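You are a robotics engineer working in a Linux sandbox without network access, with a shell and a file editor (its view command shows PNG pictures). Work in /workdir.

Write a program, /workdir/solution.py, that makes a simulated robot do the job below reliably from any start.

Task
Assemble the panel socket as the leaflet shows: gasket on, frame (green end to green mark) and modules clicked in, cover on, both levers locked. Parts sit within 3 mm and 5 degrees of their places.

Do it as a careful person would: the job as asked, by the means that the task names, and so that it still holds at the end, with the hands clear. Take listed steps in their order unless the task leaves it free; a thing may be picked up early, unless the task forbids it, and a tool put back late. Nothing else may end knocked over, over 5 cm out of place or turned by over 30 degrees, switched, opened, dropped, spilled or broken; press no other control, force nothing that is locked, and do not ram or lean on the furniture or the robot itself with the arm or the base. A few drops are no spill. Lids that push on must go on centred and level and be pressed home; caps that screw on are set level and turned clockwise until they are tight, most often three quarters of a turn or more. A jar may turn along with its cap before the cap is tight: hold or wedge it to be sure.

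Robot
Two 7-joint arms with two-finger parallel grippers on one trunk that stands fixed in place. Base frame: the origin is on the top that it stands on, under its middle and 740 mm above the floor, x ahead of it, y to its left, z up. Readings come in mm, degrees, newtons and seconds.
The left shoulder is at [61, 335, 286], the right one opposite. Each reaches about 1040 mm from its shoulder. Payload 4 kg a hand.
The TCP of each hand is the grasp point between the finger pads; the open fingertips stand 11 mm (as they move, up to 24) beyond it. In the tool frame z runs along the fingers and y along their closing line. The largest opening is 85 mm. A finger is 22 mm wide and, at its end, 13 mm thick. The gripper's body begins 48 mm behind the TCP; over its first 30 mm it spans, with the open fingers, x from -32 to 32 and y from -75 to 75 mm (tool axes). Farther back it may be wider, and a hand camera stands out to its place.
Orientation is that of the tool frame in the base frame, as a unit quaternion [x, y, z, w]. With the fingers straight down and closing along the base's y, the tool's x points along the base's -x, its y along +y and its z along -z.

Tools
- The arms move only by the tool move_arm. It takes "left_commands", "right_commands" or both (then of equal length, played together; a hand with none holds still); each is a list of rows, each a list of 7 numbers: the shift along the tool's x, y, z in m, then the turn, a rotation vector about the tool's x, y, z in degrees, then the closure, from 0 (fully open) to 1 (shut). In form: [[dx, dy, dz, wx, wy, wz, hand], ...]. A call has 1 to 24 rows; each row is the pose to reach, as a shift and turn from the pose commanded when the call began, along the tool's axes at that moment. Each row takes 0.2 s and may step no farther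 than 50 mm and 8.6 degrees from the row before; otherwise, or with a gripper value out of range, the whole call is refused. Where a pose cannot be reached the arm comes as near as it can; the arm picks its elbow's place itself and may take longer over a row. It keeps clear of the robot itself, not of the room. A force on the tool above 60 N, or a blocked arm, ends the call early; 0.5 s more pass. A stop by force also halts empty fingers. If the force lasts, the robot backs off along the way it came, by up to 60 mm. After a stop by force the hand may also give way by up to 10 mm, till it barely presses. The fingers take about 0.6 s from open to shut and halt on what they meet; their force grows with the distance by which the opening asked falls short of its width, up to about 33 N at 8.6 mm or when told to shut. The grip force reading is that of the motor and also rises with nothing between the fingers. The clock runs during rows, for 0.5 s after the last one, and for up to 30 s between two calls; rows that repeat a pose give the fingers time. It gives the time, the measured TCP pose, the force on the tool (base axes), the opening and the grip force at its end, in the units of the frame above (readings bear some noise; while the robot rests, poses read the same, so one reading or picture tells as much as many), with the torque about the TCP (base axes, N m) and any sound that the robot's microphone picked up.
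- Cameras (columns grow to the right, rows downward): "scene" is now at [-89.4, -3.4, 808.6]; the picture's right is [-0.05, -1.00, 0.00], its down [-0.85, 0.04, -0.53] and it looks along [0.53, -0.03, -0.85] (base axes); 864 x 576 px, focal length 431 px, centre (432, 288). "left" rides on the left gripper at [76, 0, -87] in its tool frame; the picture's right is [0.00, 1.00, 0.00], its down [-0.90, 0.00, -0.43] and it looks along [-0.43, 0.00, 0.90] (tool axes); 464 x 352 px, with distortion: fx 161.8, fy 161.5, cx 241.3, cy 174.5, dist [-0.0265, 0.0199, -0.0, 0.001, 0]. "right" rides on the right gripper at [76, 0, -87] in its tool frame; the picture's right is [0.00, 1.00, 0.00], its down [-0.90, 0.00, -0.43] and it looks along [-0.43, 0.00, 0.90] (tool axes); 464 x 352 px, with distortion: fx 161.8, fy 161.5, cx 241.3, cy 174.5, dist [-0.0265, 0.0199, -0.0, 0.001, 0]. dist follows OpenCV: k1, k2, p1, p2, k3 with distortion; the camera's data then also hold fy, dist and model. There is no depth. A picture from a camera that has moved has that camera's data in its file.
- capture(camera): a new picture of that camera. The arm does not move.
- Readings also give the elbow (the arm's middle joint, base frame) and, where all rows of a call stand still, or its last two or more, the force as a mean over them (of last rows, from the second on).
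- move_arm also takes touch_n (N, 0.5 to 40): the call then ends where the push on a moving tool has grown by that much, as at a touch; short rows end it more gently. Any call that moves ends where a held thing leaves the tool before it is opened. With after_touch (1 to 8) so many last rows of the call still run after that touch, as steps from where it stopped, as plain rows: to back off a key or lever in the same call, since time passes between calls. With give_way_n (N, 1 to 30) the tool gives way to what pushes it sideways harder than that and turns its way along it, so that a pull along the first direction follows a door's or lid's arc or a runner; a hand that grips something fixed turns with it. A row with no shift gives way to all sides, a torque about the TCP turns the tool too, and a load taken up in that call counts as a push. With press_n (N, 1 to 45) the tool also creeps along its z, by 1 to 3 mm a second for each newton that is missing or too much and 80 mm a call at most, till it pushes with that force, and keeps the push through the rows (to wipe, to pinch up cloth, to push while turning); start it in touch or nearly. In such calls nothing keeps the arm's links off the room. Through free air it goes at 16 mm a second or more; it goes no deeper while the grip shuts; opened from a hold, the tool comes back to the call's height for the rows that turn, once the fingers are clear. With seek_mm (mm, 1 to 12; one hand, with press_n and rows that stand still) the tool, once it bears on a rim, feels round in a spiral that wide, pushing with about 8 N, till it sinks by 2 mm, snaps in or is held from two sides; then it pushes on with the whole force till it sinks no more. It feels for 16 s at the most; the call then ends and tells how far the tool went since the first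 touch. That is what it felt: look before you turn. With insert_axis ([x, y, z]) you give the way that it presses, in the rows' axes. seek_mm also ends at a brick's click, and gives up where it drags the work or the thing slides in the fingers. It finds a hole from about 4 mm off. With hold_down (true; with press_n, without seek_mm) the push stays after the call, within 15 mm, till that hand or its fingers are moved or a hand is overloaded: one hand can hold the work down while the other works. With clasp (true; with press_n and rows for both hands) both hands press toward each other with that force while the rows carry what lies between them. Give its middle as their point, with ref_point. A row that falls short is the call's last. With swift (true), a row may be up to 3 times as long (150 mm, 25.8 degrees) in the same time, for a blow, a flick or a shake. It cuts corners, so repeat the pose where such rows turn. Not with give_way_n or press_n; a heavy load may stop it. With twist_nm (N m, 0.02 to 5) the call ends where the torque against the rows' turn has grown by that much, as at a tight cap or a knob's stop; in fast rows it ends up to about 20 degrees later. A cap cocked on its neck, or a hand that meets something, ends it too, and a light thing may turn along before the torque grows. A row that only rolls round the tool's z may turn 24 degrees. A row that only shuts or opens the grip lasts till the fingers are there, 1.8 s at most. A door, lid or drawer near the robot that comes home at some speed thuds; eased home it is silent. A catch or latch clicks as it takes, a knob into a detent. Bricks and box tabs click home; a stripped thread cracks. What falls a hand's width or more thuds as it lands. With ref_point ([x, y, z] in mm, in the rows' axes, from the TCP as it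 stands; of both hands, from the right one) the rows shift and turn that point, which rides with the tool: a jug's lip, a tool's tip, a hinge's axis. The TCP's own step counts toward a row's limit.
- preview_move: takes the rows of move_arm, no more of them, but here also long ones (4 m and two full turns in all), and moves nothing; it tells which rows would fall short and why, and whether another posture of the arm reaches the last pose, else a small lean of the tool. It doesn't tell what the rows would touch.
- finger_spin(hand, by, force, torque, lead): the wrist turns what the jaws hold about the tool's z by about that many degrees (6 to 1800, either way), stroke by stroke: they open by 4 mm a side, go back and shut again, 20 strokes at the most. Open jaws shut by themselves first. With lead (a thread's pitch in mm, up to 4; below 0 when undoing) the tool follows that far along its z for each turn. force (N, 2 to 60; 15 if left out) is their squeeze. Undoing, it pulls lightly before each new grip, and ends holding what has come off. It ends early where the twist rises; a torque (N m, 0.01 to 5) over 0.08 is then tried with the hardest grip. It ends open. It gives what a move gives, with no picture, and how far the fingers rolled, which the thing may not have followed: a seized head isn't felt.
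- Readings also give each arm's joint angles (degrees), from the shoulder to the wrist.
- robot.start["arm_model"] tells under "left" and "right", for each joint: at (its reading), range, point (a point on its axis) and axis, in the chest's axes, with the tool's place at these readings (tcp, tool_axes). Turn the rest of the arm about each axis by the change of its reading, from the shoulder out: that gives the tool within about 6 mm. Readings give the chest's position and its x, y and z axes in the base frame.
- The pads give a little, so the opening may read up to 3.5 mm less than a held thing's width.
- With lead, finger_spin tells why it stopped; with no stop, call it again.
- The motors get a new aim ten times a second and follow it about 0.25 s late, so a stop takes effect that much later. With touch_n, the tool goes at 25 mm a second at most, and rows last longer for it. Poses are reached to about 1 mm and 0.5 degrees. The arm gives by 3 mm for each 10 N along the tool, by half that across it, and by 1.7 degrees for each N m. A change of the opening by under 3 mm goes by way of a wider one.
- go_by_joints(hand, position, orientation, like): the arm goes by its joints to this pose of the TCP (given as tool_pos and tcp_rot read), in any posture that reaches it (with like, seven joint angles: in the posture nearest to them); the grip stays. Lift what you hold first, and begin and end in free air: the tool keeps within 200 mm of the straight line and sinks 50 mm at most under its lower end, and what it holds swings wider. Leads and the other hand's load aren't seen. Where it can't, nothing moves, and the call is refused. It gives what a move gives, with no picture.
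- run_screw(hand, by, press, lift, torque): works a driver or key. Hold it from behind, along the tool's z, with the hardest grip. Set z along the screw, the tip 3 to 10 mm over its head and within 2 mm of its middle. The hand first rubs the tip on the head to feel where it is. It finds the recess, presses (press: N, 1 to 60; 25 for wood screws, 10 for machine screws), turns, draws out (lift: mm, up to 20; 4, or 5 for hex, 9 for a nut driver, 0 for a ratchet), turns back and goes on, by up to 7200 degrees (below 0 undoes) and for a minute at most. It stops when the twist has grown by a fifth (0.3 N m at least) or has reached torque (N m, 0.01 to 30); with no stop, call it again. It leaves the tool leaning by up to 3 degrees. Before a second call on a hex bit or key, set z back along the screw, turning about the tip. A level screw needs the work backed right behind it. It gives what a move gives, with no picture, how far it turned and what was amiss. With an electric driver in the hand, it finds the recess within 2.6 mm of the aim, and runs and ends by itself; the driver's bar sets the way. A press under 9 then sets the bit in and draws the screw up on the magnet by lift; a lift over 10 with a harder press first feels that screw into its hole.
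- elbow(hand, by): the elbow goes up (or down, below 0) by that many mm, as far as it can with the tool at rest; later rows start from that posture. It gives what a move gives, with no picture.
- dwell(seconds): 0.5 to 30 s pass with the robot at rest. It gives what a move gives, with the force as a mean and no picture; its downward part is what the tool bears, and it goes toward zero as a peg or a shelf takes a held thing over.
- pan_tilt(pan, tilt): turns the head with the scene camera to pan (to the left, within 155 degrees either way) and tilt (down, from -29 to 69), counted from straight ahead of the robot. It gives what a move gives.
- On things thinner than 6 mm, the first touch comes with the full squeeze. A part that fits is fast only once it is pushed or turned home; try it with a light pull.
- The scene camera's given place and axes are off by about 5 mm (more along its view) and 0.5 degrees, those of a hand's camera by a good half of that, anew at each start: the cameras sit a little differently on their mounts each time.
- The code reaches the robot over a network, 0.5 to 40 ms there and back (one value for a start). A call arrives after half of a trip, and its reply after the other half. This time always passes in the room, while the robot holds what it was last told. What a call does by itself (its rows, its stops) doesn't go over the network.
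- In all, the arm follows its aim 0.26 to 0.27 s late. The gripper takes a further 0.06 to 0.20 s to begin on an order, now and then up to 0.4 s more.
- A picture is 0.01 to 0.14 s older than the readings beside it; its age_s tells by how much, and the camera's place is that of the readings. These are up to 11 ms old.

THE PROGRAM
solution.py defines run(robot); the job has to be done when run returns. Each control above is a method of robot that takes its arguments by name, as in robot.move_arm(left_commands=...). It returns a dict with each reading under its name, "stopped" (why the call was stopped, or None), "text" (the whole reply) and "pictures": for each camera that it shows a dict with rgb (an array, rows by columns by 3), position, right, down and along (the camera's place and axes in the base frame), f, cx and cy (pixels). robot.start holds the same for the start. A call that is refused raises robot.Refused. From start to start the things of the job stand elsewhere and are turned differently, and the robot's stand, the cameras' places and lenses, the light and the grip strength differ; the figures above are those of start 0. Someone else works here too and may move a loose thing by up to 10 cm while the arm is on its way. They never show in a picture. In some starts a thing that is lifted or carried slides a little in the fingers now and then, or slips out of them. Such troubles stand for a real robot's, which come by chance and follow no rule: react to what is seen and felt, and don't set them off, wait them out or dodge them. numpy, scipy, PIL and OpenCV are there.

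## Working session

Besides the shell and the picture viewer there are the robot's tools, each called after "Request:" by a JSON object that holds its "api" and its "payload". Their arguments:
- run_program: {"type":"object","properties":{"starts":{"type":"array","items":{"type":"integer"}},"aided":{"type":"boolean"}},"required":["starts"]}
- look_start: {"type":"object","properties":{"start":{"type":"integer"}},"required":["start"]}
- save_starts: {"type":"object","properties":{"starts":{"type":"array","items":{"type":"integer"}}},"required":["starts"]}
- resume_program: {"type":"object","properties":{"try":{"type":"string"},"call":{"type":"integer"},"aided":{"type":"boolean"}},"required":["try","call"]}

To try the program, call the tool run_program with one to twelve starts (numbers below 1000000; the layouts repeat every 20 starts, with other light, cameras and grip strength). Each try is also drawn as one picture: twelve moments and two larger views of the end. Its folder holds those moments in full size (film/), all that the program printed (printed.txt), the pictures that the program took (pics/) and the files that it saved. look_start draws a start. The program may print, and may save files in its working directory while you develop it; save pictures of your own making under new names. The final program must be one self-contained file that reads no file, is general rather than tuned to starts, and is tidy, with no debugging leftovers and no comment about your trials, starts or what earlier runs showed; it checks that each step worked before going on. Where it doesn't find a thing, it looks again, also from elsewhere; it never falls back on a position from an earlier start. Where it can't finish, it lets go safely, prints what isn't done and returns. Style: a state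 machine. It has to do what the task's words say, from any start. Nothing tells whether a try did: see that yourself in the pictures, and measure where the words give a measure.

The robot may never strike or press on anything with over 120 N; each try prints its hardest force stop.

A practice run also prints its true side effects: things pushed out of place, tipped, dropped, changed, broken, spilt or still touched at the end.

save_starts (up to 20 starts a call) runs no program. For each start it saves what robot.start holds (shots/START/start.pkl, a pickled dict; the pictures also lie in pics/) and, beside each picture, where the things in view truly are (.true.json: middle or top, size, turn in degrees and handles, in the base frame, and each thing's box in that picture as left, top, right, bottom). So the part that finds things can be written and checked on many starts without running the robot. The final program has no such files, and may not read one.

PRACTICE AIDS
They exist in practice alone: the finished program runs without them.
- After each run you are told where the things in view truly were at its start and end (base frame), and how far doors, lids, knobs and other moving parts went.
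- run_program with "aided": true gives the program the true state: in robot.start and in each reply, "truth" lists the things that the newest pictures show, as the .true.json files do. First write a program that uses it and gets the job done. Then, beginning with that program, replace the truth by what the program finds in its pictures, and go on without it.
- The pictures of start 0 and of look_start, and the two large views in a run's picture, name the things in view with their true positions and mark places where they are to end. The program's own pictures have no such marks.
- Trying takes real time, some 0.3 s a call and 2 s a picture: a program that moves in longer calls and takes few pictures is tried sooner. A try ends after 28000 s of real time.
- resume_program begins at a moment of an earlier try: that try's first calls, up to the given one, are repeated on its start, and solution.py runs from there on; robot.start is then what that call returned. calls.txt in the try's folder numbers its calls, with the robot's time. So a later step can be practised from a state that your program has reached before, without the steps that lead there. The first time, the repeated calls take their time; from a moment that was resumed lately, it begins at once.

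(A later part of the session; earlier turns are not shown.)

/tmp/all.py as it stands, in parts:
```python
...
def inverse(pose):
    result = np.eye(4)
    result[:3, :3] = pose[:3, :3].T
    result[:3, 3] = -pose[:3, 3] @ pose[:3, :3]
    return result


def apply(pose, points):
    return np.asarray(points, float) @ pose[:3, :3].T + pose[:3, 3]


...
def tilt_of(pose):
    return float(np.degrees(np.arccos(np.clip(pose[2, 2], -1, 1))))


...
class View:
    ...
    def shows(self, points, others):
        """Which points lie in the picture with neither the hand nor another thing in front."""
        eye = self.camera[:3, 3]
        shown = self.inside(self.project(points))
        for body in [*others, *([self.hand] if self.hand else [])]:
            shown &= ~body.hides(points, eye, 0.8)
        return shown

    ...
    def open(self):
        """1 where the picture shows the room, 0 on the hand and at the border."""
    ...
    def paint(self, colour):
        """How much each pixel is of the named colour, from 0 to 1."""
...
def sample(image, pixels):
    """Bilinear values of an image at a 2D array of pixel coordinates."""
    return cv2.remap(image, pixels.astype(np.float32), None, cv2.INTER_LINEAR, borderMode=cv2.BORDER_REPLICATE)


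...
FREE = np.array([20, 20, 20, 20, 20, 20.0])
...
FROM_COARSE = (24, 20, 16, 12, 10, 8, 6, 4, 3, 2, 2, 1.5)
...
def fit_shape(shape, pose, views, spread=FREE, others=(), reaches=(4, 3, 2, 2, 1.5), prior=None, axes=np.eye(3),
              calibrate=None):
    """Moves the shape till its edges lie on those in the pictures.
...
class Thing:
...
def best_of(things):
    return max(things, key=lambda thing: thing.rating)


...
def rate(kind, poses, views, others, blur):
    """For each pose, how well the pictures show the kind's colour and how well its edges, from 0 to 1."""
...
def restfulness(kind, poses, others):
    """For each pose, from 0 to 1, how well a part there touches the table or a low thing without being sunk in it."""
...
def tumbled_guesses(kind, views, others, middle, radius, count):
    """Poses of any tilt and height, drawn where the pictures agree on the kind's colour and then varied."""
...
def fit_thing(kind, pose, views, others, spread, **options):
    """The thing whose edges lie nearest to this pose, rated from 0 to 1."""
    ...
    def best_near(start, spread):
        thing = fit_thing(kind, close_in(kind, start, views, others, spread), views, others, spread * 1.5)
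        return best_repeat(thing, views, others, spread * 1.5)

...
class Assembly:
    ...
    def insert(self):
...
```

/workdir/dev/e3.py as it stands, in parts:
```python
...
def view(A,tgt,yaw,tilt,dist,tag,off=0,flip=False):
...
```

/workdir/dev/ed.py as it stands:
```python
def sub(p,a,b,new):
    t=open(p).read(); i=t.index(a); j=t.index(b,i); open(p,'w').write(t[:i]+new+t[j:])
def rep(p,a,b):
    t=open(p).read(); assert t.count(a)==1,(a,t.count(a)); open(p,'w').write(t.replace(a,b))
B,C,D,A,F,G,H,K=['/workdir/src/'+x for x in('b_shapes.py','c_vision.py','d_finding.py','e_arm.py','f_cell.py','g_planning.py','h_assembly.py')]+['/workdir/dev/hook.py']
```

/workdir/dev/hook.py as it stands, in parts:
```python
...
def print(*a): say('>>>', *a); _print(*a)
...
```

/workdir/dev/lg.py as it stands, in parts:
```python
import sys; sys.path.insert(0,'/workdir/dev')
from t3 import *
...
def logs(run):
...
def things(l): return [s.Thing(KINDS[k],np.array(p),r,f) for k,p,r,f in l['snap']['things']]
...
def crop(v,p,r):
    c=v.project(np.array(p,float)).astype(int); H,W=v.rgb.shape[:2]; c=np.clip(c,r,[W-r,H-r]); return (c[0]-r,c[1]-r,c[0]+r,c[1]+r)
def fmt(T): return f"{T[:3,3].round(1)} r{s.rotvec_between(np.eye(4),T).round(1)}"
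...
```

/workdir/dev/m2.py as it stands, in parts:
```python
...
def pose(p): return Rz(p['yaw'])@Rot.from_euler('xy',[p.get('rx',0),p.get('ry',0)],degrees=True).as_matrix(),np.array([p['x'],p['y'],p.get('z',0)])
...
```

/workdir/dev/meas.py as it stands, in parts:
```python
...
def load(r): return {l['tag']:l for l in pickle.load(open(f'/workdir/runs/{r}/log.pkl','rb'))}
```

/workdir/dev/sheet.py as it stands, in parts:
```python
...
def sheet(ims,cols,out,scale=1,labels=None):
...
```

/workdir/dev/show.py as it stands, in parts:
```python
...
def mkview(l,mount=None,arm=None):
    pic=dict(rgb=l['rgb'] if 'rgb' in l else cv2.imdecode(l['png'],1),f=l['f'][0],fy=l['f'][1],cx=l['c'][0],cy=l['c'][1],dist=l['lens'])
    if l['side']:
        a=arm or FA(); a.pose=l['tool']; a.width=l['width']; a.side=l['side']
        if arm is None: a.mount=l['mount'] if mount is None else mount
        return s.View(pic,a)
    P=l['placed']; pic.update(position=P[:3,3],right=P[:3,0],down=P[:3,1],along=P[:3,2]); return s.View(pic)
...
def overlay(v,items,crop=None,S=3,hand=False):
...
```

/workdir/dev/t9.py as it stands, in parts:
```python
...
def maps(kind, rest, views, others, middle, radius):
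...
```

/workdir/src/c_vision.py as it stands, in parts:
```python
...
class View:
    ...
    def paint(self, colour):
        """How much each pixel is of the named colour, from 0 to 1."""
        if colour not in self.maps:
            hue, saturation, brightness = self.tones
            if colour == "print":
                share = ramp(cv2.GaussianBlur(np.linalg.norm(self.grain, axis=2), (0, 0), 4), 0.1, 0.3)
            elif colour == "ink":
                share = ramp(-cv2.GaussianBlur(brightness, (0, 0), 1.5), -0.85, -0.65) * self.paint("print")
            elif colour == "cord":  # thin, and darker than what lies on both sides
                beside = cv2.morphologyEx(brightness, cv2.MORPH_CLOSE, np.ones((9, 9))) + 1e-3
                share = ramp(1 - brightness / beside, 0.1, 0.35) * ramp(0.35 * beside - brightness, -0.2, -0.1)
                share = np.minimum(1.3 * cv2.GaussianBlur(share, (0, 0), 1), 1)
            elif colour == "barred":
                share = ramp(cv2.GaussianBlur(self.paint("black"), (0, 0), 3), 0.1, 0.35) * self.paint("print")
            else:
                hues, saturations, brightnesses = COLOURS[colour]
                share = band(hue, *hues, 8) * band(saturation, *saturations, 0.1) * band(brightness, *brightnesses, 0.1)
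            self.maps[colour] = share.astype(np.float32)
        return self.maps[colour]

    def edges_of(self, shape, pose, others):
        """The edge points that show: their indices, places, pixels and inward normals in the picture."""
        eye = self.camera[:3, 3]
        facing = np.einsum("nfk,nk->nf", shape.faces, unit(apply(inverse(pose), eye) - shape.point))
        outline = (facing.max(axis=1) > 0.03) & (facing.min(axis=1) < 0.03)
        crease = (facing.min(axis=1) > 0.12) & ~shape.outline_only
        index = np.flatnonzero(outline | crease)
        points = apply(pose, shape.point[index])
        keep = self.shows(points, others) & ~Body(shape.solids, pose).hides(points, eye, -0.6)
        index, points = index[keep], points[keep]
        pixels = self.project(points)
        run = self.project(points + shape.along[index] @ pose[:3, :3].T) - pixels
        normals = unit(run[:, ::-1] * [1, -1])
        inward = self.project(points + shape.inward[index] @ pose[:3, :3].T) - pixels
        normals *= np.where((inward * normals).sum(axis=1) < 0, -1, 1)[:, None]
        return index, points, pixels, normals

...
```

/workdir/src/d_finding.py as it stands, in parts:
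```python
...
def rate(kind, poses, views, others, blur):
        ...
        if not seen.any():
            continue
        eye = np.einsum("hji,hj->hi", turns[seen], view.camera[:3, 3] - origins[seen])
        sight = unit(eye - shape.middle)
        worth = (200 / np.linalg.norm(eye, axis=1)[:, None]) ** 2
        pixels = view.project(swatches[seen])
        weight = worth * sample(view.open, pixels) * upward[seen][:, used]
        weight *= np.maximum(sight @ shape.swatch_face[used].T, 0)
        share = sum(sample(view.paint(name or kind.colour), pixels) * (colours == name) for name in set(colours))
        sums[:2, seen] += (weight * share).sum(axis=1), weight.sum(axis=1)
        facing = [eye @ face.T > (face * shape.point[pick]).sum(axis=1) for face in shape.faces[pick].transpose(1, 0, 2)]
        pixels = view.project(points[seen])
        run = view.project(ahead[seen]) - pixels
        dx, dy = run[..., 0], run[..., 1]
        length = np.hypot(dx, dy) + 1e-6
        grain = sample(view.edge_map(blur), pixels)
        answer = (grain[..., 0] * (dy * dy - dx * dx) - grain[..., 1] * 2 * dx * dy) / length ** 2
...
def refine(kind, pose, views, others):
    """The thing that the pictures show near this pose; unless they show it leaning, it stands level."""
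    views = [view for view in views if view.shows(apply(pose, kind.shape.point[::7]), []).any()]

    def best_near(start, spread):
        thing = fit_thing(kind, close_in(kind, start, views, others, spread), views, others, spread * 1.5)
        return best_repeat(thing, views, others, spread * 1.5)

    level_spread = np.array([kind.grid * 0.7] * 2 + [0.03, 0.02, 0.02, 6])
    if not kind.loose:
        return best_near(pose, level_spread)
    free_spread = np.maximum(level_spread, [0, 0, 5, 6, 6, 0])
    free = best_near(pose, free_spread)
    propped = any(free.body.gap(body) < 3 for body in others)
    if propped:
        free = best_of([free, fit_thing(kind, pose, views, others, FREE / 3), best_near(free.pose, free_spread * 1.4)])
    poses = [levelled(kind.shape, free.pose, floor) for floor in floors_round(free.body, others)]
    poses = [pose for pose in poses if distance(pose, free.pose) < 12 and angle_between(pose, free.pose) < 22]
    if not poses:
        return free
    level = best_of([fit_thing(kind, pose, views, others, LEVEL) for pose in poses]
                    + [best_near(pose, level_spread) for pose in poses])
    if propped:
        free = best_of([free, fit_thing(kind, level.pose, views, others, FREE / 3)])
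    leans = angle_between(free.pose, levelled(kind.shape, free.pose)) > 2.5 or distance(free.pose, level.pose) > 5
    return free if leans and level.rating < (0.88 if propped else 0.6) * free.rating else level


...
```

```bash
cd /workdir; cat > dev/recal.py <<'EOF'
"""recalibrates the mounts and the socket pose in a log, in place"""
import sys; sys.path.insert(0,'/workdir/dev')
from lg import *
run=sys.argv[1]; L=load(run); C=[l for l in L if l['tag']=='calibrate'][-8:]
arms={}; V=[]; pose=np.array(L[-1]['snap']['things'][0][1])
for side in dict.fromkeys(l['side'] for l in C):
    a=arms[side]=FA(); a.mount=s.NOMINAL_MOUNT
    V+=[mkview(l,arm=a) for l in C if l['side']==side]
    f=s.fit_shape(s.SOCKET,pose,V,s.LEVEL,reaches=s.FROM_COARSE,calibrate=a); print(side,f.support,fmt(s.inverse(pose)@f.pose)); pose=f.pose
for l in L:
    if l['side']: l['mount']=arms[l['side']].mount
    T=l['snap']['things']
    if T: T[0]=(T[0][0],pose.tolist(),*T[0][2:])
pickle.dump(L,open(f'/workdir/runs/{run}/log.pkl','wb'))
EOF
export OMP_NUM_THREADS=1; python3 dev/recal.py 028_start42; python3 dev/recal.py 028_start50; cat > /tmp/e.py <<'EOF'
import sys; sys.path.insert(0,'/workdir/dev')
from ed import *
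rep(C,'''                share = np.minimum(1.3 * cv2.GaussianBlur(share, (0, 0), 1), 1)
''','')
rep(C,'''    def edges_of(''','''    def smear(self, colour, blur):
        """The colour's share; that of thin lines is widened, so that a pose which is a little off still meets them."""
        if colour != "cord":
            return self.paint(colour)
        if (colour, blur) not in self.maps:
            self.maps[colour, blur] = np.minimum(cv2.GaussianBlur(self.paint(colour), (0, 0), blur) * np.hypot(1, blur / 2), 1)
        return self.maps[colour, blur]

    def edges_of(''')
rep(D,"sample(view.paint(name or kind.colour), pixels)","sample(view.smear(name or kind.colour, blur), pixels)")
rep(D,'''        free = best_of([free, fit_thing(kind, pose, views, others, FREE / 3), best_near(free.pose, free_spread * 1.4)])''',
'''        free = best_of([free, fit_thing(kind, pose, views, others, FREE / 3), best_near(free.pose, free_spread * 1.4),
                        fit_thing(kind, pose, views, others, FREE, reaches=FROM_COARSE[-6:])])''')
EOF
python3 /tmp/e.py; cd dev;  time CALLS=300,624,754,121,172,240,376,142,151,173,138 KIND=gasket timeout 560 python3 bench.py search '026_start29|028_start42|030' 2>&1 | cut -c1-150
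```

```text
right 0.859682461639526 [ 2.1 -2.2  0. ] r[ 0.  -0.   0.7]
left 0.8463816019580679 [ 0.1  0.1 -0. ] r[0.  0.  0.1]
left 0.8821133401613438 [ 2.3 -2.1 -0. ] r[-0.  -0.   0.1]
right 0.8442708732895997 [ 0.1 -0.1 -0. ] r[-0.   0.  -0.1]
   start29 138   gasket z39 35+9s 0.69 d0.9 t158/22 | 0.04 d132.7 t105/22
   start42 300   gasket z72 29+8s 0.52 d1.3 t147/33 | 0.03 d68.8 t74/33
   start42 624   gasket z71 27+10s 0.47 d0.7 t153/27 | 0.00 d84.3 t0/27
   start42 754   gasket z71 33+9s 0.38 d1.1 t153/27 | 0.04 d111.7 t106/27
!! start60 121   gasket z41 32+9s 0.17 d10.5 t78/79 | 0.03 d100.7 t113/79
   start60 172 W gasket z41 38+8s 0.50 d3.5 t100/79 | 0.12 d140.0 t108/79
 ? start60 240   gasket z41 27+17s 0.13 d4.3 t83/79 | 0.05 d141.0 t73/79
   start60 376   gasket z41 36+18s 0.51 d0.7 t79/79 | 0.00 d22.5 t0/79
   start61 142   gasket z65 30+9s 0.37 d1.1 t180/0 | 0.04 d85.1 t113/0
   start62 151   gasket z74 33+14s 0.43 d1.1 t167/13 | 0.04 d85.0 t108/13
!! start64 173   gasket z34 25+6s 0.09 d204.7 t68/25 | 0.07 d14.4 t11/25
real	4m38.586s
user	5m22.328s
sys	3m4.469s
```

```bash
cd /workdir; export OMP_NUM_THREADS=1; cat > /tmp/a.py <<'EOF'
import sys; sys.path.insert(0,'/workdir/dev')
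from lg import *
L=logs('030_start64'); G=[l for l in L if l['tag']=='search'][:5]; T=things(G[0]); O=[s.ROBOT]+[t.body for t in T]; V=[l['view'] for l in G]; k=s.GASKET_KIND
p=[t for t in things([l for l in L if l['tag']=='grasp' and l['calls']>G[0]['calls']][0]) if t.kind is k][0]; true=p.middle
for b in (4,2.5,1.5,.8): print(b,s.rate(k,p.pose[None],V,O,b),s.restfulness(k,p.pose[None],O))
print([v.shows(s.apply(p.pose,k.shape.swatch),O).mean().round(2) for v in V], s.fit_thing(k,p.pose,V,O,s.FREE/3).rating)
g=s.tumbled_guesses(k,V,O,true+[40,-30,0],170,10)
for q in g: print((s.apply(q,k.shape.middle)-true).round(),round(s.tilt_of(q)),s.rate(k,q[None],V,O,1.5))
ims=[]
for v in V[:4]:
    c=crop(v,true,70); ims+=[overlay(v,[],c,2),cv2.resize(v.paint('cord')[c[1]:c[3],c[0]:c[2]]*255,None,fx=2,fy=2)]
sheet(ims,4,'/tmp/v.png')
EOF
python3 /tmp/a.py
```

```text
4 (array([0.]), array([0.])) [1.]
2.5 (array([0.]), array([0.])) [1.]
1.5 (array([0.]), array([0.])) [1.]
0.8 (array([0.]), array([0.])) [1.]
[np.float64(0.89), np.float64(0.94), np.float64(0.94), np.float64(0.94), np.float64(0.94)] 0.0
[126. -78. 109.] 69 (array([0.6]), array([0.5]))
[ 209. -108.    8.] 99 (array([0.9]), array([0.3]))
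[ 146. -102.  106.] 111 (array([0.6]), array([0.5]))
[ 175. -124.   46.] 81 (array([0.7]), array([0.4]))
[ 179. -113.   59.] 83 (array([0.5]), array([0.5]))
[ 177. -113.   78.] 97 (array([0.5]), array([0.5]))
[ 182. -118.   31.] 81 (array([0.5]), array([0.4]))
[-0.  3.  0.] 152 (array([0.4]), array([0.6]))
[ 177. -123.   49.] 78 (array([0.6]), array([0.4]))
[ 184. -123.   37.] 102 (array([0.5]), array([0.4]))
```

View /tmp/v.png

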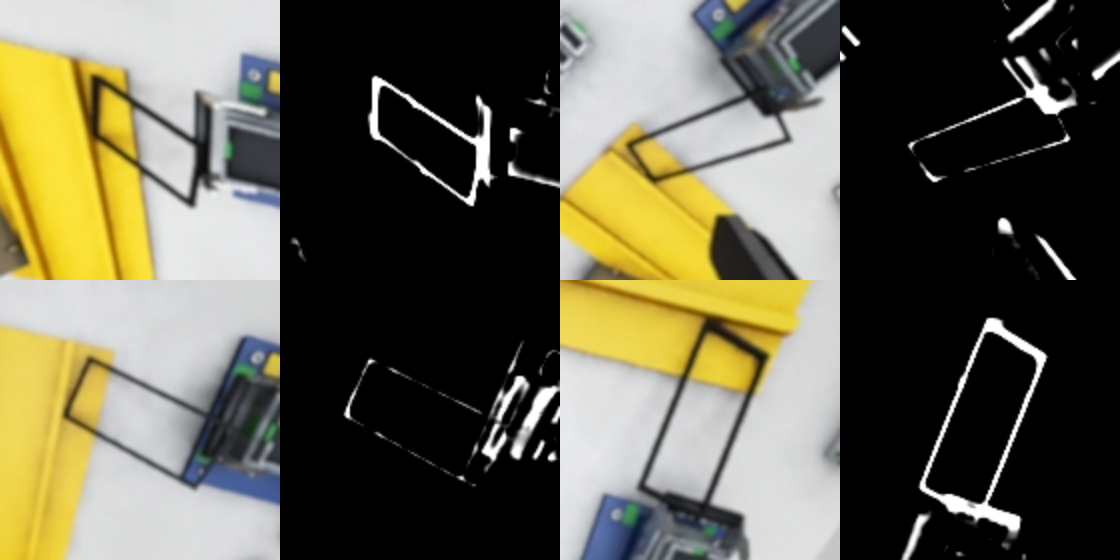

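```bash
cd /workdir; ls; wc -l src/*.py; diff -r dev/src_v8a src | head -400
```

```text
__pycache__
dev
pics
runs
shots
solution.py
src
start0
     6 src/0_header.py
   142 src/a_geometry.py
   197 src/b_shapes.py
   269 src/c_vision.py
   387 src/d_finding.py
   165 src/e_arm.py
   160 src/f_cell.py
   238 src/g_planning.py
   522 src/h_assembly.py
  2086 total
diff -r dev/src_v8a/a_geometry.py src/a_geometry.py
2a3
> from copy import copy
diff -r dev/src_v8a/b_shapes.py src/b_shapes.py
9a10
>         self.pins = []  # boxes that stand out from it, which the fingers have to keep off
71c72
< FRAME_HEIGHT = 22.0
---
> FRAME_HEIGHT, COVER_HEIGHT = 22.0, 41.0
104c105
<     for face in (Z, X, Y):
---
>     for face in (Z, -Z, Y, -Y, X):
134,135c135,138
<     """A box that is open below."""
<     shape = block_shape(124, 52, 38.2, 3, 7).add_rectangle(117, 45, 0, contrast=-1, pose=turn(180 * X))
---
>     """A box that is open below, with pins for the levers."""
>     shape = block_shape(124, 52, 38.2, 3, 7, ribs=COVER_HEIGHT - 38.2)
>     shape.add_rectangle(117, 45, 0, contrast=-1, pose=turn(180 * X))
>     shape.pins = [box((end * 37, end * 43), 64, (7, 13)) for end in (-1, 1)]
diff -r dev/src_v8a/c_vision.py src/c_vision.py
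134a135,137
>             elif colour == "cord":  # thin, and darker than what lies on both sides
>                 beside = cv2.morphologyEx(brightness, cv2.MORPH_CLOSE, np.ones((9, 9))) + 1e-3
>                 share = ramp(1 - brightness / beside, 0.1, 0.35) * ramp(0.35 * beside - brightness, -0.2, -0.1)
141a145,152
> 
>     def smear(self, colour, blur):
>         """The colour's share; that of thin lines is widened, so that a pose which is a little off still meets them."""
>         if colour != "cord":
>             return self.paint(colour)
>         if (colour, blur) not in self.maps:
>             self.maps[colour, blur] = np.minimum(cv2.GaussianBlur(self.paint(colour), (0, 0), blur) * np.hypot(1, blur / 2), 1)
>         return self.maps[colour, blur]
diff -r dev/src_v8a/d_finding.py src/d_finding.py
79c79,80
<     tops = (swatches * upward[:, used, None]).sum(axis=1) / (upward.sum(axis=1)[:, None] + 1e-9)
---
>     prominence = upward[:, used, None] * np.exp(swatches[..., 2:] / 8)
>     tops = (swatches * prominence).sum(axis=1) / (prominence.sum(axis=1) + 1e-9)
91c92
<         share = sum(sample(view.paint(name or kind.colour), pixels) * (colours == name) for name in set(colours))
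---
>         share = sum(sample(view.smear(name or kind.colour, blur), pixels) * (colours == name) for name in set(colours))
295c296,297
<         free = best_of([free, fit_thing(kind, pose, views, others, FREE / 3), best_near(free.pose, free_spread * 1.4)])
---
>         free = best_of([free, fit_thing(kind, pose, views, others, FREE / 3), best_near(free.pose, free_spread * 1.4),
>                         fit_thing(kind, pose, views, others, FREE, reaches=FROM_COARSE[-6:])])
377c379
< GASKET_KIND = Kind("gasket", GASKET, "black", 6, (shift(0, 0, 9),), loose=True, grip_span=0.19)
---
> GASKET_KIND = Kind("gasket", GASKET, "cord", 6, (shift(0, 0, 9),), loose=True, grip_span=0.19)
diff -r dev/src_v8a/f_cell.py src/f_cell.py
5a6
> LIFT = 50.0
17c18
<         self.failed = []  # poses of the tool at which a grasp has failed
---
>         self.tried = []  # poses of the tool at which a grasp has been tried
56a58,66
>     def when_lifted(self, part, arm, tool, width):
>         """The cell as it will be when an arm has taken the part with the tool at this pose, and lifted it."""
>         later = copy(self)
>         later.things = [thing for thing in self.things if thing is not part]
>         later.held = Thing(part.kind, inverse(tool) @ part.pose)
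>         later.arm = copy(arm)
>         later.arm.aim, later.arm.width = shift(0, 0, LIFT) @ tool, width
>         return later
> 
84,85c94,95
<         failures = sum(distance(pose, failed) < 12 and abs(pose[:3, 1] @ failed[:3, 1]) > 0.98 for failed in self.failed)
<         return arm.strain(pose) ** 2 + turning + 0.7 * (arm is not self.arm) + 1.5 * failures
---
>         repeats = sum(distance(pose, tried) < 12 and abs(pose[:3, 1] @ tried[:3, 1]) > 0.98 for tried in self.tried)
>         return arm.strain(pose) ** 2 + turning + 0.7 * (arm is not self.arm) + 1.5 * repeats
diff -r dev/src_v8a/g_planning.py src/g_planning.py
41c41
<             Step(COVER_KIND, socket @ shift(0, 0, 67), 46, 8, 0, (22, 26), top=41)]
---
>             Step(COVER_KIND, socket @ shift(0, 0, 67), 46, 8, 0, (25, 29), top=COVER_HEIGHT)]
74a75,78
> def clear_of_pins(shape, tool, width):
>     return not shape.pins or Body(np.array(shape.pins), np.eye(4)).gap(Body(gripper_solids(width), tool)) > 1
> 
> 
103,104c107,108
<                     if area > (40 if part.kind is GASKET_KIND else 70):
<                         tool = top @ shift(sideways * X) @ tips @ shift(0, 0, -fingertip_reach(width))
---
>                     tool = top @ shift(sideways * X) @ tips @ shift(0, 0, -fingertip_reach(width))
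>                     if area > (40 if part.kind is GASKET_KIND else 70) and clear_of_pins(shape, tool, width):
diff -r dev/src_v8a/h_assembly.py src/h_assembly.py
8a9
> OVER_SPOT = 25.0
172c173
<         if not parts:
---
>         if not parts or self.moves > MOST_MOVES:
274,275c275,277
<         cell, part = self.cell, self.part
<         if part.kind is self.step.kind and self.step.guides(part.pose) and self.presses < 2:
---
>         cell, part, step = self.cell, self.part, self.step
>         due = part.kind is step.kind
>         if due and step.guides(part.pose) and self.presses < 2:
278,279c280,281
<             return State.PRESS if self.step.top else State.CHECK
<         if part.kind is self.step.kind and self.take_up(fitting_plans(part, self.step, cell)):
---
>             return State.PRESS if step.top else State.CHECK
>         if due and self.take_up(fitting_plans(part, step, cell), step.clear - step.release):
283c285
<         if self.moves < MOST_MOVES and self.take_up(moving_plans(part, cell, self.socket)):
---
>         if self.moves < MOST_MOVES and self.take_up(moving_plans(part, cell, self.socket), OVER_SPOT):
287c289
<         if self.moves < MOST_MOVES and neighbours and part.kind is self.step.kind:
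---
>         if self.moves < MOST_MOVES and neighbours and due:
292,293c294,295
<     def take_up(self, plans):
<         """Brings a hand over the part for the first of the plans that its arm can follow to the end."""
---
>     def take_up(self, plans, height):
>         """Brings a hand over the part for the first plan that has a way on, to that height over its goal."""
294a297
>             arm, grasp = self.plan.arm, self.plan.grasp
296,300c299,304
<             goal = self.plan.goal @ self.plan.grasp.tool
<             across = self.plan.arm.sweep(shift(0, 0, 80) @ tool, shift(0, 0, 50) @ goal)
<             self.cell.use(self.plan.arm)
<             if self.cell.go(over, self.plan.pick.opening, [tool, *across[::len(across) // 5 + 1], across[-1], goal]):
<                 return True
---
>             goal = self.plan.goal @ grasp.tool
>             way_on = self.cell.when_lifted(self.part, arm, tool, grasp.width).route(shift(0, 0, height) @ goal, 0)
>             if way_on:
>                 self.cell.use(arm)
>                 if self.cell.go(over, self.plan.pick.opening, [tool, *way_on[::len(way_on) // 9 + 1], goal]):
>                     return True
313c317
<         cell.failed.append(tool)
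---
>         cell.tried.append(tool)
324c328
<         if not arm.move(shift(2 * Z) @ arm.aim, freed, shift(50 * Z) @ freed, step=10, touch_n=20):
---
>         if not arm.move(shift(2 * Z) @ arm.aim, freed, shift(LIFT * Z) @ freed, step=10, touch_n=20):
329d332
<         cell.failed.pop()
343,344c346,347
<         def fit_from(slide, sag, tilt):
<             pose = view.tool @ shift(slide, 0, sag) @ turn_about(tips, tilt * Y) @ held.pose
---
>         def fit_from(sag, tilt):
>             pose = shift(0, 0, -sag) @ view.tool @ turn_about(tips, tilt * Y) @ held.pose
347,348c350,351
<         fit = fit_from(0, 0, 0)
<         if fit.support < 0.5:
---
>         fit = fit_from(0, 0)
>         if not held.kind.is_module:  # too little of a module shows between the fingers to tell how far it hangs out
350,352c353,354
<             slid = max(itertools.starmap(fit_from, itertools.product((0, -4, 4), sags, (0, -8, 8))),
<                        key=lambda fit: fit.support)
<             fit = slid if slid.support > fit.support + 0.2 else fit
---
>             slid = max((fit_from(sag, tilt) for sag in sags for tilt in (0, -8, 8)), key=lambda fit: fit.support)
>             fit = slid if slid.support > fit.support + 0.12 else fit
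446c448
<         self.carry(goal, 25)
---
>         self.carry(goal, OVER_SPOT)
448c450
<         arm.move(self.tool_for(goal, 25), self.tool_for(goal, 5), step=5, touch_n=10)
---
>         arm.move(self.tool_for(goal, OVER_SPOT), self.tool_for(goal, 5), step=5, touch_n=10)
```

```bash
cd /workdir; cat src/0_header.py src/a_geometry.py src/b_shapes.py
```

```text
"""Assembles the panel socket: gasket, frame, six modules, cover, both levers.

The hand cameras find each thing by fitting its known shape to the pictures. For each part a grasp is
planned that is clear of its neighbours both where it lies and where it goes; a part that has no such
grasp is first set down on a free spot. The class Assembly at the end is the state machine.
"""
import itertools
from collections import Counter
from copy import copy
from dataclasses import dataclass
from enum import Enum, auto
from functools import cached_property

import cv2
import numpy as np
from scipy.spatial.transform import Rotation

# ======================================================================== geometry
# Poses are 4x4 matrices; lengths are in mm and angles in degrees.

X, Y, Z = np.eye(3)


def shift(*offset):
    pose = np.eye(4)
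    pose[:3, 3] = offset[0] if len(offset) == 1 else offset
    return pose


def pose_of(position, rotation):
    pose = shift(position)
    pose[:3, :3] = rotation.as_matrix()
    return pose


def turn(rotvec):
    pose = np.eye(4)
    pose[:3, :3] = cv2.Rodrigues(np.radians(np.asarray(rotvec, float)))[0]
    return pose


def turn_about(point, rotvec):
    return shift(point) @ turn(rotvec) @ shift(-np.asarray(point, float))


def flat(x, y, z, yaw):
    return shift(x, y, z) @ turn(yaw * Z)


def inverse(pose):
    result = np.eye(4)
    result[:3, :3] = pose[:3, :3].T
    result[:3, 3] = -pose[:3, 3] @ pose[:3, :3]
    return result


def apply(pose, points):
    return np.asarray(points, float) @ pose[:3, :3].T + pose[:3, 3]


def rotvec_between(start, end):
    """The turn from one pose to another, about the base's axes."""
    return Rotation.from_matrix(end[:3, :3] @ start[:3, :3].T).as_rotvec(degrees=True)


def angle_between(start, end):
    return float(np.linalg.norm(rotvec_between(start, end)))


def distance(start, end):
    return float(np.linalg.norm(end[:3, 3] - start[:3, 3]))


def blend(start, end, share):
    pose = turn(share * rotvec_between(start, end)) @ start
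    pose[:3, 3] = (1 - share) * start[:3, 3] + share * end[:3, 3]
    return pose


def at_height(pose, height):
    return shift(0, 0, height - pose[2, 3]) @ pose


def yaw_of(pose):
    return float(np.degrees(np.arctan2(pose[1, 0], pose[0, 0])))


def tilt_of(pose):
    return float(np.degrees(np.arccos(np.clip(pose[2, 2], -1, 1))))


def unit(vector):
    return vector / (np.linalg.norm(vector, axis=-1, keepdims=True) + 1e-9)


def box(x, y, z):
    """A box as its low and high corner; a single number stands for a span centred on zero."""
    spans = [(-span / 2, span / 2) if np.isscalar(span) else sorted(span) for span in (x, y, z)]
    return np.array(spans, float).T


def corners(solid):
    return np.array(list(itertools.product(*solid.T)))


def crosses(solids, starts, end):
    """Which of the lines from the starts to the end pass through one of the boxes."""
    ray = (end - starts)[:, None]
    ray[np.abs(ray) < 1e-6] = 1e-6
    low, high = ((solids[:, side] - starts[:, None]) / ray for side in (0, 1))
    enter, leave = np.minimum(low, high).max(axis=2), np.maximum(low, high).min(axis=2)
    return ((enter < leave) & (leave > 0) & (enter < 1)).any(axis=1)


@dataclass(eq=False)
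class Body:
    """Boxes that stand at a common pose."""
    solids: np.ndarray
    pose: np.ndarray

    def extent(self, axes):
        """The middle and the half length of each box along each of the axes."""
        middle = apply(self.pose, self.solids.mean(axis=1)) @ axes.T
        return middle, (self.solids[:, 1] - self.solids[:, 0]) / 2 @ np.abs(axes @ self.pose[:3, :3]).T

    def lowest(self):
        middle, half = self.extent(Z[None])
        return float((middle - half).min())

    def highest(self):
        middle, half = self.extent(Z[None])
        return float((middle + half).max())

    def gap(self, other):
        """The width of the gap between two bodies, by separating axes; below zero where they overlap."""
        mine, theirs = self.pose[:3, :3].T, other.pose[:3, :3].T
        axes = np.vstack([mine, theirs, unit(np.cross(mine[:, None], theirs).reshape(-1, 3) + 1e-4 * Z)])
        (middle, half), (other_middle, other_half) = self.extent(axes), other.extent(axes)
        return float((np.abs(middle[:, None] - other_middle) - half[:, None] - other_half).max(axis=2).min())

    def hides(self, points, eye, margin):
        """Which points the body, grown by the margin, hides from the eye."""
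        back = inverse(self.pose)
        points, eye, solids = apply(back, points), apply(back, eye), self.solids + [[-margin], [margin]]
        hidden = crosses(np.array([[solids[:, 0].min(axis=0), solids[:, 1].max(axis=0)]]), points, eye)
        if len(solids) > 1 and hidden.any():
            hidden[hidden] = crosses(solids, points[hidden], eye)
        return hidden

# ======================================================================== shapes
# Each shape has its origin under its middle, with z up.

class Shape:
    """What a thing looks like: solid boxes, and points on the edges that show in a picture."""

    def __init__(self, solids, spacing):
        self.solids = self.shell = np.array(solids)  # a hollow thing's shell is less than its solids
        self.pins = []  # boxes that stand out from it, which the fingers have to keep off
        self.spacing = spacing
        low, high = self.solids[:, 0].min(axis=0), self.solids[:, 1].max(axis=0)
        self.middle, self.span, self.size = (low + high) / 2, high - low, max(high - low)
        self.corners = corners(np.array([low, high]))
        self.point, self.along, self.inward = (np.zeros((0, 3)) for _ in range(3))
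        self.faces = np.zeros((0, 2, 3))
        self.contrast = np.zeros(0)
        self.outline_only = np.zeros(0, bool)
        self.swatch = np.zeros((0, 3))
        self.swatch_face = np.zeros((0, 3))
        self.swatch_colour = np.zeros(0, str)

    def add_swatches(self, xs, ys, zs, face=Z, colour=""):
        """Points of a face at which the thing's own colour shows, or the one that is named."""
        points = np.array(list(itertools.product(xs, ys, zs)), float)
        self.swatch = np.vstack([self.swatch, points])
        self.swatch_face = np.vstack([self.swatch_face, [face] * len(points)])
        self.swatch_colour = np.append(self.swatch_colour, [colour] * len(points))
        return self

    def add_edge(self, start, end, faces, inward, contrast=0, outline_only=False):
        """contrast is 1 where the inward side is the brighter one, -1 where it is darker, else 0."""
        start, end = np.array(start, float), np.array(end, float)
        count = max(1, round(np.linalg.norm(end - start) / self.spacing) - 1)
        shares = np.arange(1, count + 1)[:, None] / (count + 1)
        self.point = np.vstack([self.point, start + shares * (end - start)])
        self.along = np.vstack([self.along, [unit(end - start)] * count])
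        self.inward = np.vstack([self.inward, [inward] * count])
        self.faces = np.vstack([self.faces, [faces] * count])
        self.contrast = np.append(self.contrast, [contrast] * count)
        self.outline_only = np.append(self.outline_only, [outline_only] * count)

    def add_box(self, solid, hollow=False, **style):
        """The edges of a box, or the two rims of an upright opening."""
        for axis, (a, b) in itertools.product(range(3), itertools.product((0, 1), repeat=2)):
            if hollow and axis == 2:
                continue
            i, j = [k for k in range(3) if k != axis]
            ends = solid.copy()
            ends[:, i], ends[:, j] = solid[a, i], solid[b, j]
            faces = np.array([np.eye(3)[i] * (2 * a - 1) * (-1 if hollow else 1), np.eye(3)[j] * (2 * b - 1)])
            self.add_edge(*ends, faces, -faces.sum(axis=0), **style)
        return self

    def add_rectangle(self, x, y, z, contrast=0, pose=np.eye(4)):
        """A mark on a face, or the mouth of a pocket."""
        (x0, y0, _), (x1, y1, _) = box(x, y, 0)
        ring = apply(pose, [(x0, y0, z), (x1, y0, z), (x1, y1, z), (x0, y1, z)])
        for start, end in zip(ring, np.roll(ring, -1, axis=0)):
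            up = pose[:3, 2]
            self.add_edge(start, end, [up, up], np.cross(up, unit(end - start)), contrast)
        return self


SLOT_X = (np.arange(6) - 2.5) * 17.5
MARK_Y, MARK_Z = -45.8, 12.8
SHOULDER_Z, COLLAR_Z = 62.0, 75.0
LEVER_PIVOT, OPEN_BAR, LOCKED_BAR = (40, 0, 52), (82.5, 0, 49), (72.2, 0, 80)
LEVER_WIDTH, LEVER_SWING, BAR_RADIUS = 61.0, 45.0, 5.5
MODULE_SIZE = np.array([15.0, 30.0, 34.0])
HOLE_PITCH = 4.9
FRAME_HEIGHT, COVER_HEIGHT = 22.0, 41.0
LEAFLET_COLUMN = 100.5


def walls(x, y, z, thickness):
    """Four boxes that form a ring of this outer size."""
    return ([box((end * x / 2, end * (x / 2 - thickness)), y, z) for end in (-1, 1)]
            + [box(x, (side * y / 2, side * (y / 2 - thickness)), z) for side in (-1, 1)])


def socket_shape():
    solids = [box(150, 120, (0, 11)), box(108, (-55, -37), (0, MARK_Z - 1)), box(134, 62, (0, 36)),
              box(124, 52, (0, SHOULDER_Z))]
    for end in (-1, 1):
        solids += [box((end * 55.2, end * 58), 44, (0, COLLAR_Z - 2)),
                   box(116, (end * 18.8, end * 22), (0, COLLAR_Z - 2)),
                   box((end * 77, end * 89), 60, (43, 55))]
        for side in (-1, 1):
            solids += [box((end * 33, end * 89), (side * 26, side * 30.5), (43, 62)),
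                       box((end * 58, end * 78), (side * 26, side * 33), (55, 79)),
                       box((end * 59, end * 69), (side * 42, side * 52), (0, 16))]
    shape = Shape(solids, 2.5)
    shape.add_rectangle(149.1, 119.2, 10.7, contrast=-1)
    shape.add_rectangle(109.8, 37.0, 73.2, contrast=-1)
    for x in SLOT_X:
        shape.add_rectangle((x - 7.2, x + 7.2), (MARK_Y - 7.1, MARK_Y + 7.1), MARK_Z, contrast=1)
    return shape.add_swatches(np.linspace(-65, 65, 7), (-56, 42, 53), [11])


def gasket_shape():
    shape = Shape(walls(124, 52, (0, 5), 3.6), 3)
    shape.add_box(box(124, 52, (0, 5)), contrast=-1, outline_only=True)
    shape.add_box(box(116.8, 44.8, (0, 5)), hollow=True, contrast=-1, outline_only=True)
    for face in (Z, -Z, Y, -Y, X):
        shape.add_swatches(np.linspace(-50, 50, 6), (-24.2, 24.2), [3], face)
        shape.add_swatches((-60.2, 60.2), (-14, 0, 14), [3], face)
    return shape


def frame_shape():
    body = box(108.6, 36.6, (0, FRAME_HEIGHT))
    shape = Shape([body], 3).add_box(body, outline_only=True)
    for x in SLOT_X:
        shape.add_rectangle((x - 7.7, x + 7.7), 31, FRAME_HEIGHT - 0.3, contrast=-1)
    for side in (-1, 1):
        shape.add_swatches(SLOT_X, [side * 18.3], (5, 17), side * Y, "metal")
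        shape.add_swatches((51.5, 52.5, 53.5), [side * 18.3], (15, 19), side * Y, "green")
    shape.add_swatches(SLOT_X, (-10, 10), [0], -Z, "metal").add_swatches([-54.3], (-10, 0, 10), (5, 17), -X, "metal")
    shape.add_swatches([54.3], (-13, -8, 8, 13), (15, 19), X, "green")
    return shape.add_swatches(SLOT_X, (-9, 0, 9), [FRAME_HEIGHT])


def block_shape(x, y, z, spacing, inset, ribs=0):
    solid = box(x, y, (0, z))
    shape = Shape([solid] + [box(x - 25, y - 25, (z, z + ribs))] * (ribs > 0), spacing).add_box(solid)
    for axis, side in itertools.product(range(3), (0, 1)):
        spans = list(np.linspace(solid[0] + inset, solid[1] - inset, 3).T)
        spans[axis] = [solid[side, axis]]
        shape.add_swatches(*spans, face=np.eye(3)[axis] * (2 * side - 1))
    return shape


def cover_shape():
    """A box that is open below, with pins for the levers."""
    shape = block_shape(124, 52, 38.2, 3, 7, ribs=COVER_HEIGHT - 38.2)
    shape.add_rectangle(117, 45, 0, contrast=-1, pose=turn(180 * X))
    shape.pins = [box((end * 37, end * 43), 64, (7, 13)) for end in (-1, 1)]
    shape.shell = np.array(walls(124, 52, (0, 38), 3.5) + [box(124, 52, (36, 38))])
    shape.swatch_colour = np.where(shape.swatch_face[:, 2] < 0, "shade", "")
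    return shape


def signal_module_shape():
    """White on a white table, it shows best by the holes in its top."""
    shape = block_shape(*MODULE_SIZE, 2, 2.2)
    for x, y in itertools.product((-3, 3), HOLE_PITCH * np.arange(-2, 3)):
        shape.add_rectangle((x - 1.1, x + 1.1), (y - 1.1, y + 1.1), MODULE_SIZE[2], contrast=-1)
    return shape


def board_shape():
    shape = Shape([box(144, 230, (0, 4)), box((-40, -32), 230, (0, 14)), box((32, 40), 230, (0, 14))], 6)
    return shape.add_rectangle(144, 230, 3).add_swatches((-60, -20, 20, 60), np.linspace(-103, 103, 6), [4])


def leaflet_shape():
    """In the frame of its leaning face, from the middle of its lower edge. It has eight pictures in a ruled grid."""
    shape = Shape([box(436, (-8, 305), (-60, 0)), box(436, (0, 190), (-170, 0))], 8).add_rectangle(420, (0, 297), 0)
    for x in LEAFLET_COLUMN * np.arange(-1, 2):
        shape.add_edge((x, 6, 0), (x, 268, 0), [Z, Z], X)
    for y in (137.5, 268.5):
        shape.add_edge((-201, y, 0), (201, y, 0), [Z, Z], Y)
    return shape.add_swatches(np.add.outer(LEAFLET_COLUMN * np.arange(-1.5, 2), (-22, 0, 22)).ravel(),
                              (40, 70, 170, 200), [0])


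ROBOT = Body(np.array([box(100, 100, (0, 100)), box((-130, 110), 70, (100, 170)), box((-150, 30), 90, (100, 700)),
                       box((10, 110), (280, 380), (0, 340)), box((10, 110), (-280, -380), (0, 340))]), np.eye(4))
LEAFLET = leaflet_shape()
LEAFLET_SHEET = np.array(list(itertools.product(range(-220, 221, 4), range(-8, 305, 4), [0])))
BOARD = board_shape()
STAND = block_shape(140, 130, 6, 6, 10, ribs=6)
SOCKET = socket_shape()
GASKET = gasket_shape()
FRAME = frame_shape()
COVER = cover_shape()
MODULE = block_shape(*MODULE_SIZE, 2, 2.2)
SIGNAL_MODULE = signal_module_shape()


def fingertip_reach(width):
    """How far the fingertips stand beyond the TCP at this opening."""
    return float(np.sqrt(57.5 ** 2 - (width / 2 - 5.7) ** 2) - 33.2)


def gripper_solids(width):
    """The hand in the tool frame; the two fingertips come first."""
    tip, pad = fingertip_reach(width), width / 2
    layers = [(22, 0, 13, tip - 38, tip), (27, 5, 21, tip - 45, tip - 24), (30, 2, 32, tip - 60, tip - 39)]
    solids = [box(x, (side * (pad + inner), side * (pad + outer)), (back, front))
              for x, inner, outer, back, front in layers for side in (-1, 1)]
    solids += [box(40, (side * max(pad - 12, 0), side * (pad + 32)), (-90, tip - 50)) for side in (-1, 1)]
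    solids += [box(40, 136, (-90, -50)), box(76, 90, (-140, -64)),
               box((38, 98), 36, (-125, -70)), box((0, 88), 100, (-180, -130)), box(90, 90, (-350, -140))]
    return np.array(solids)
```

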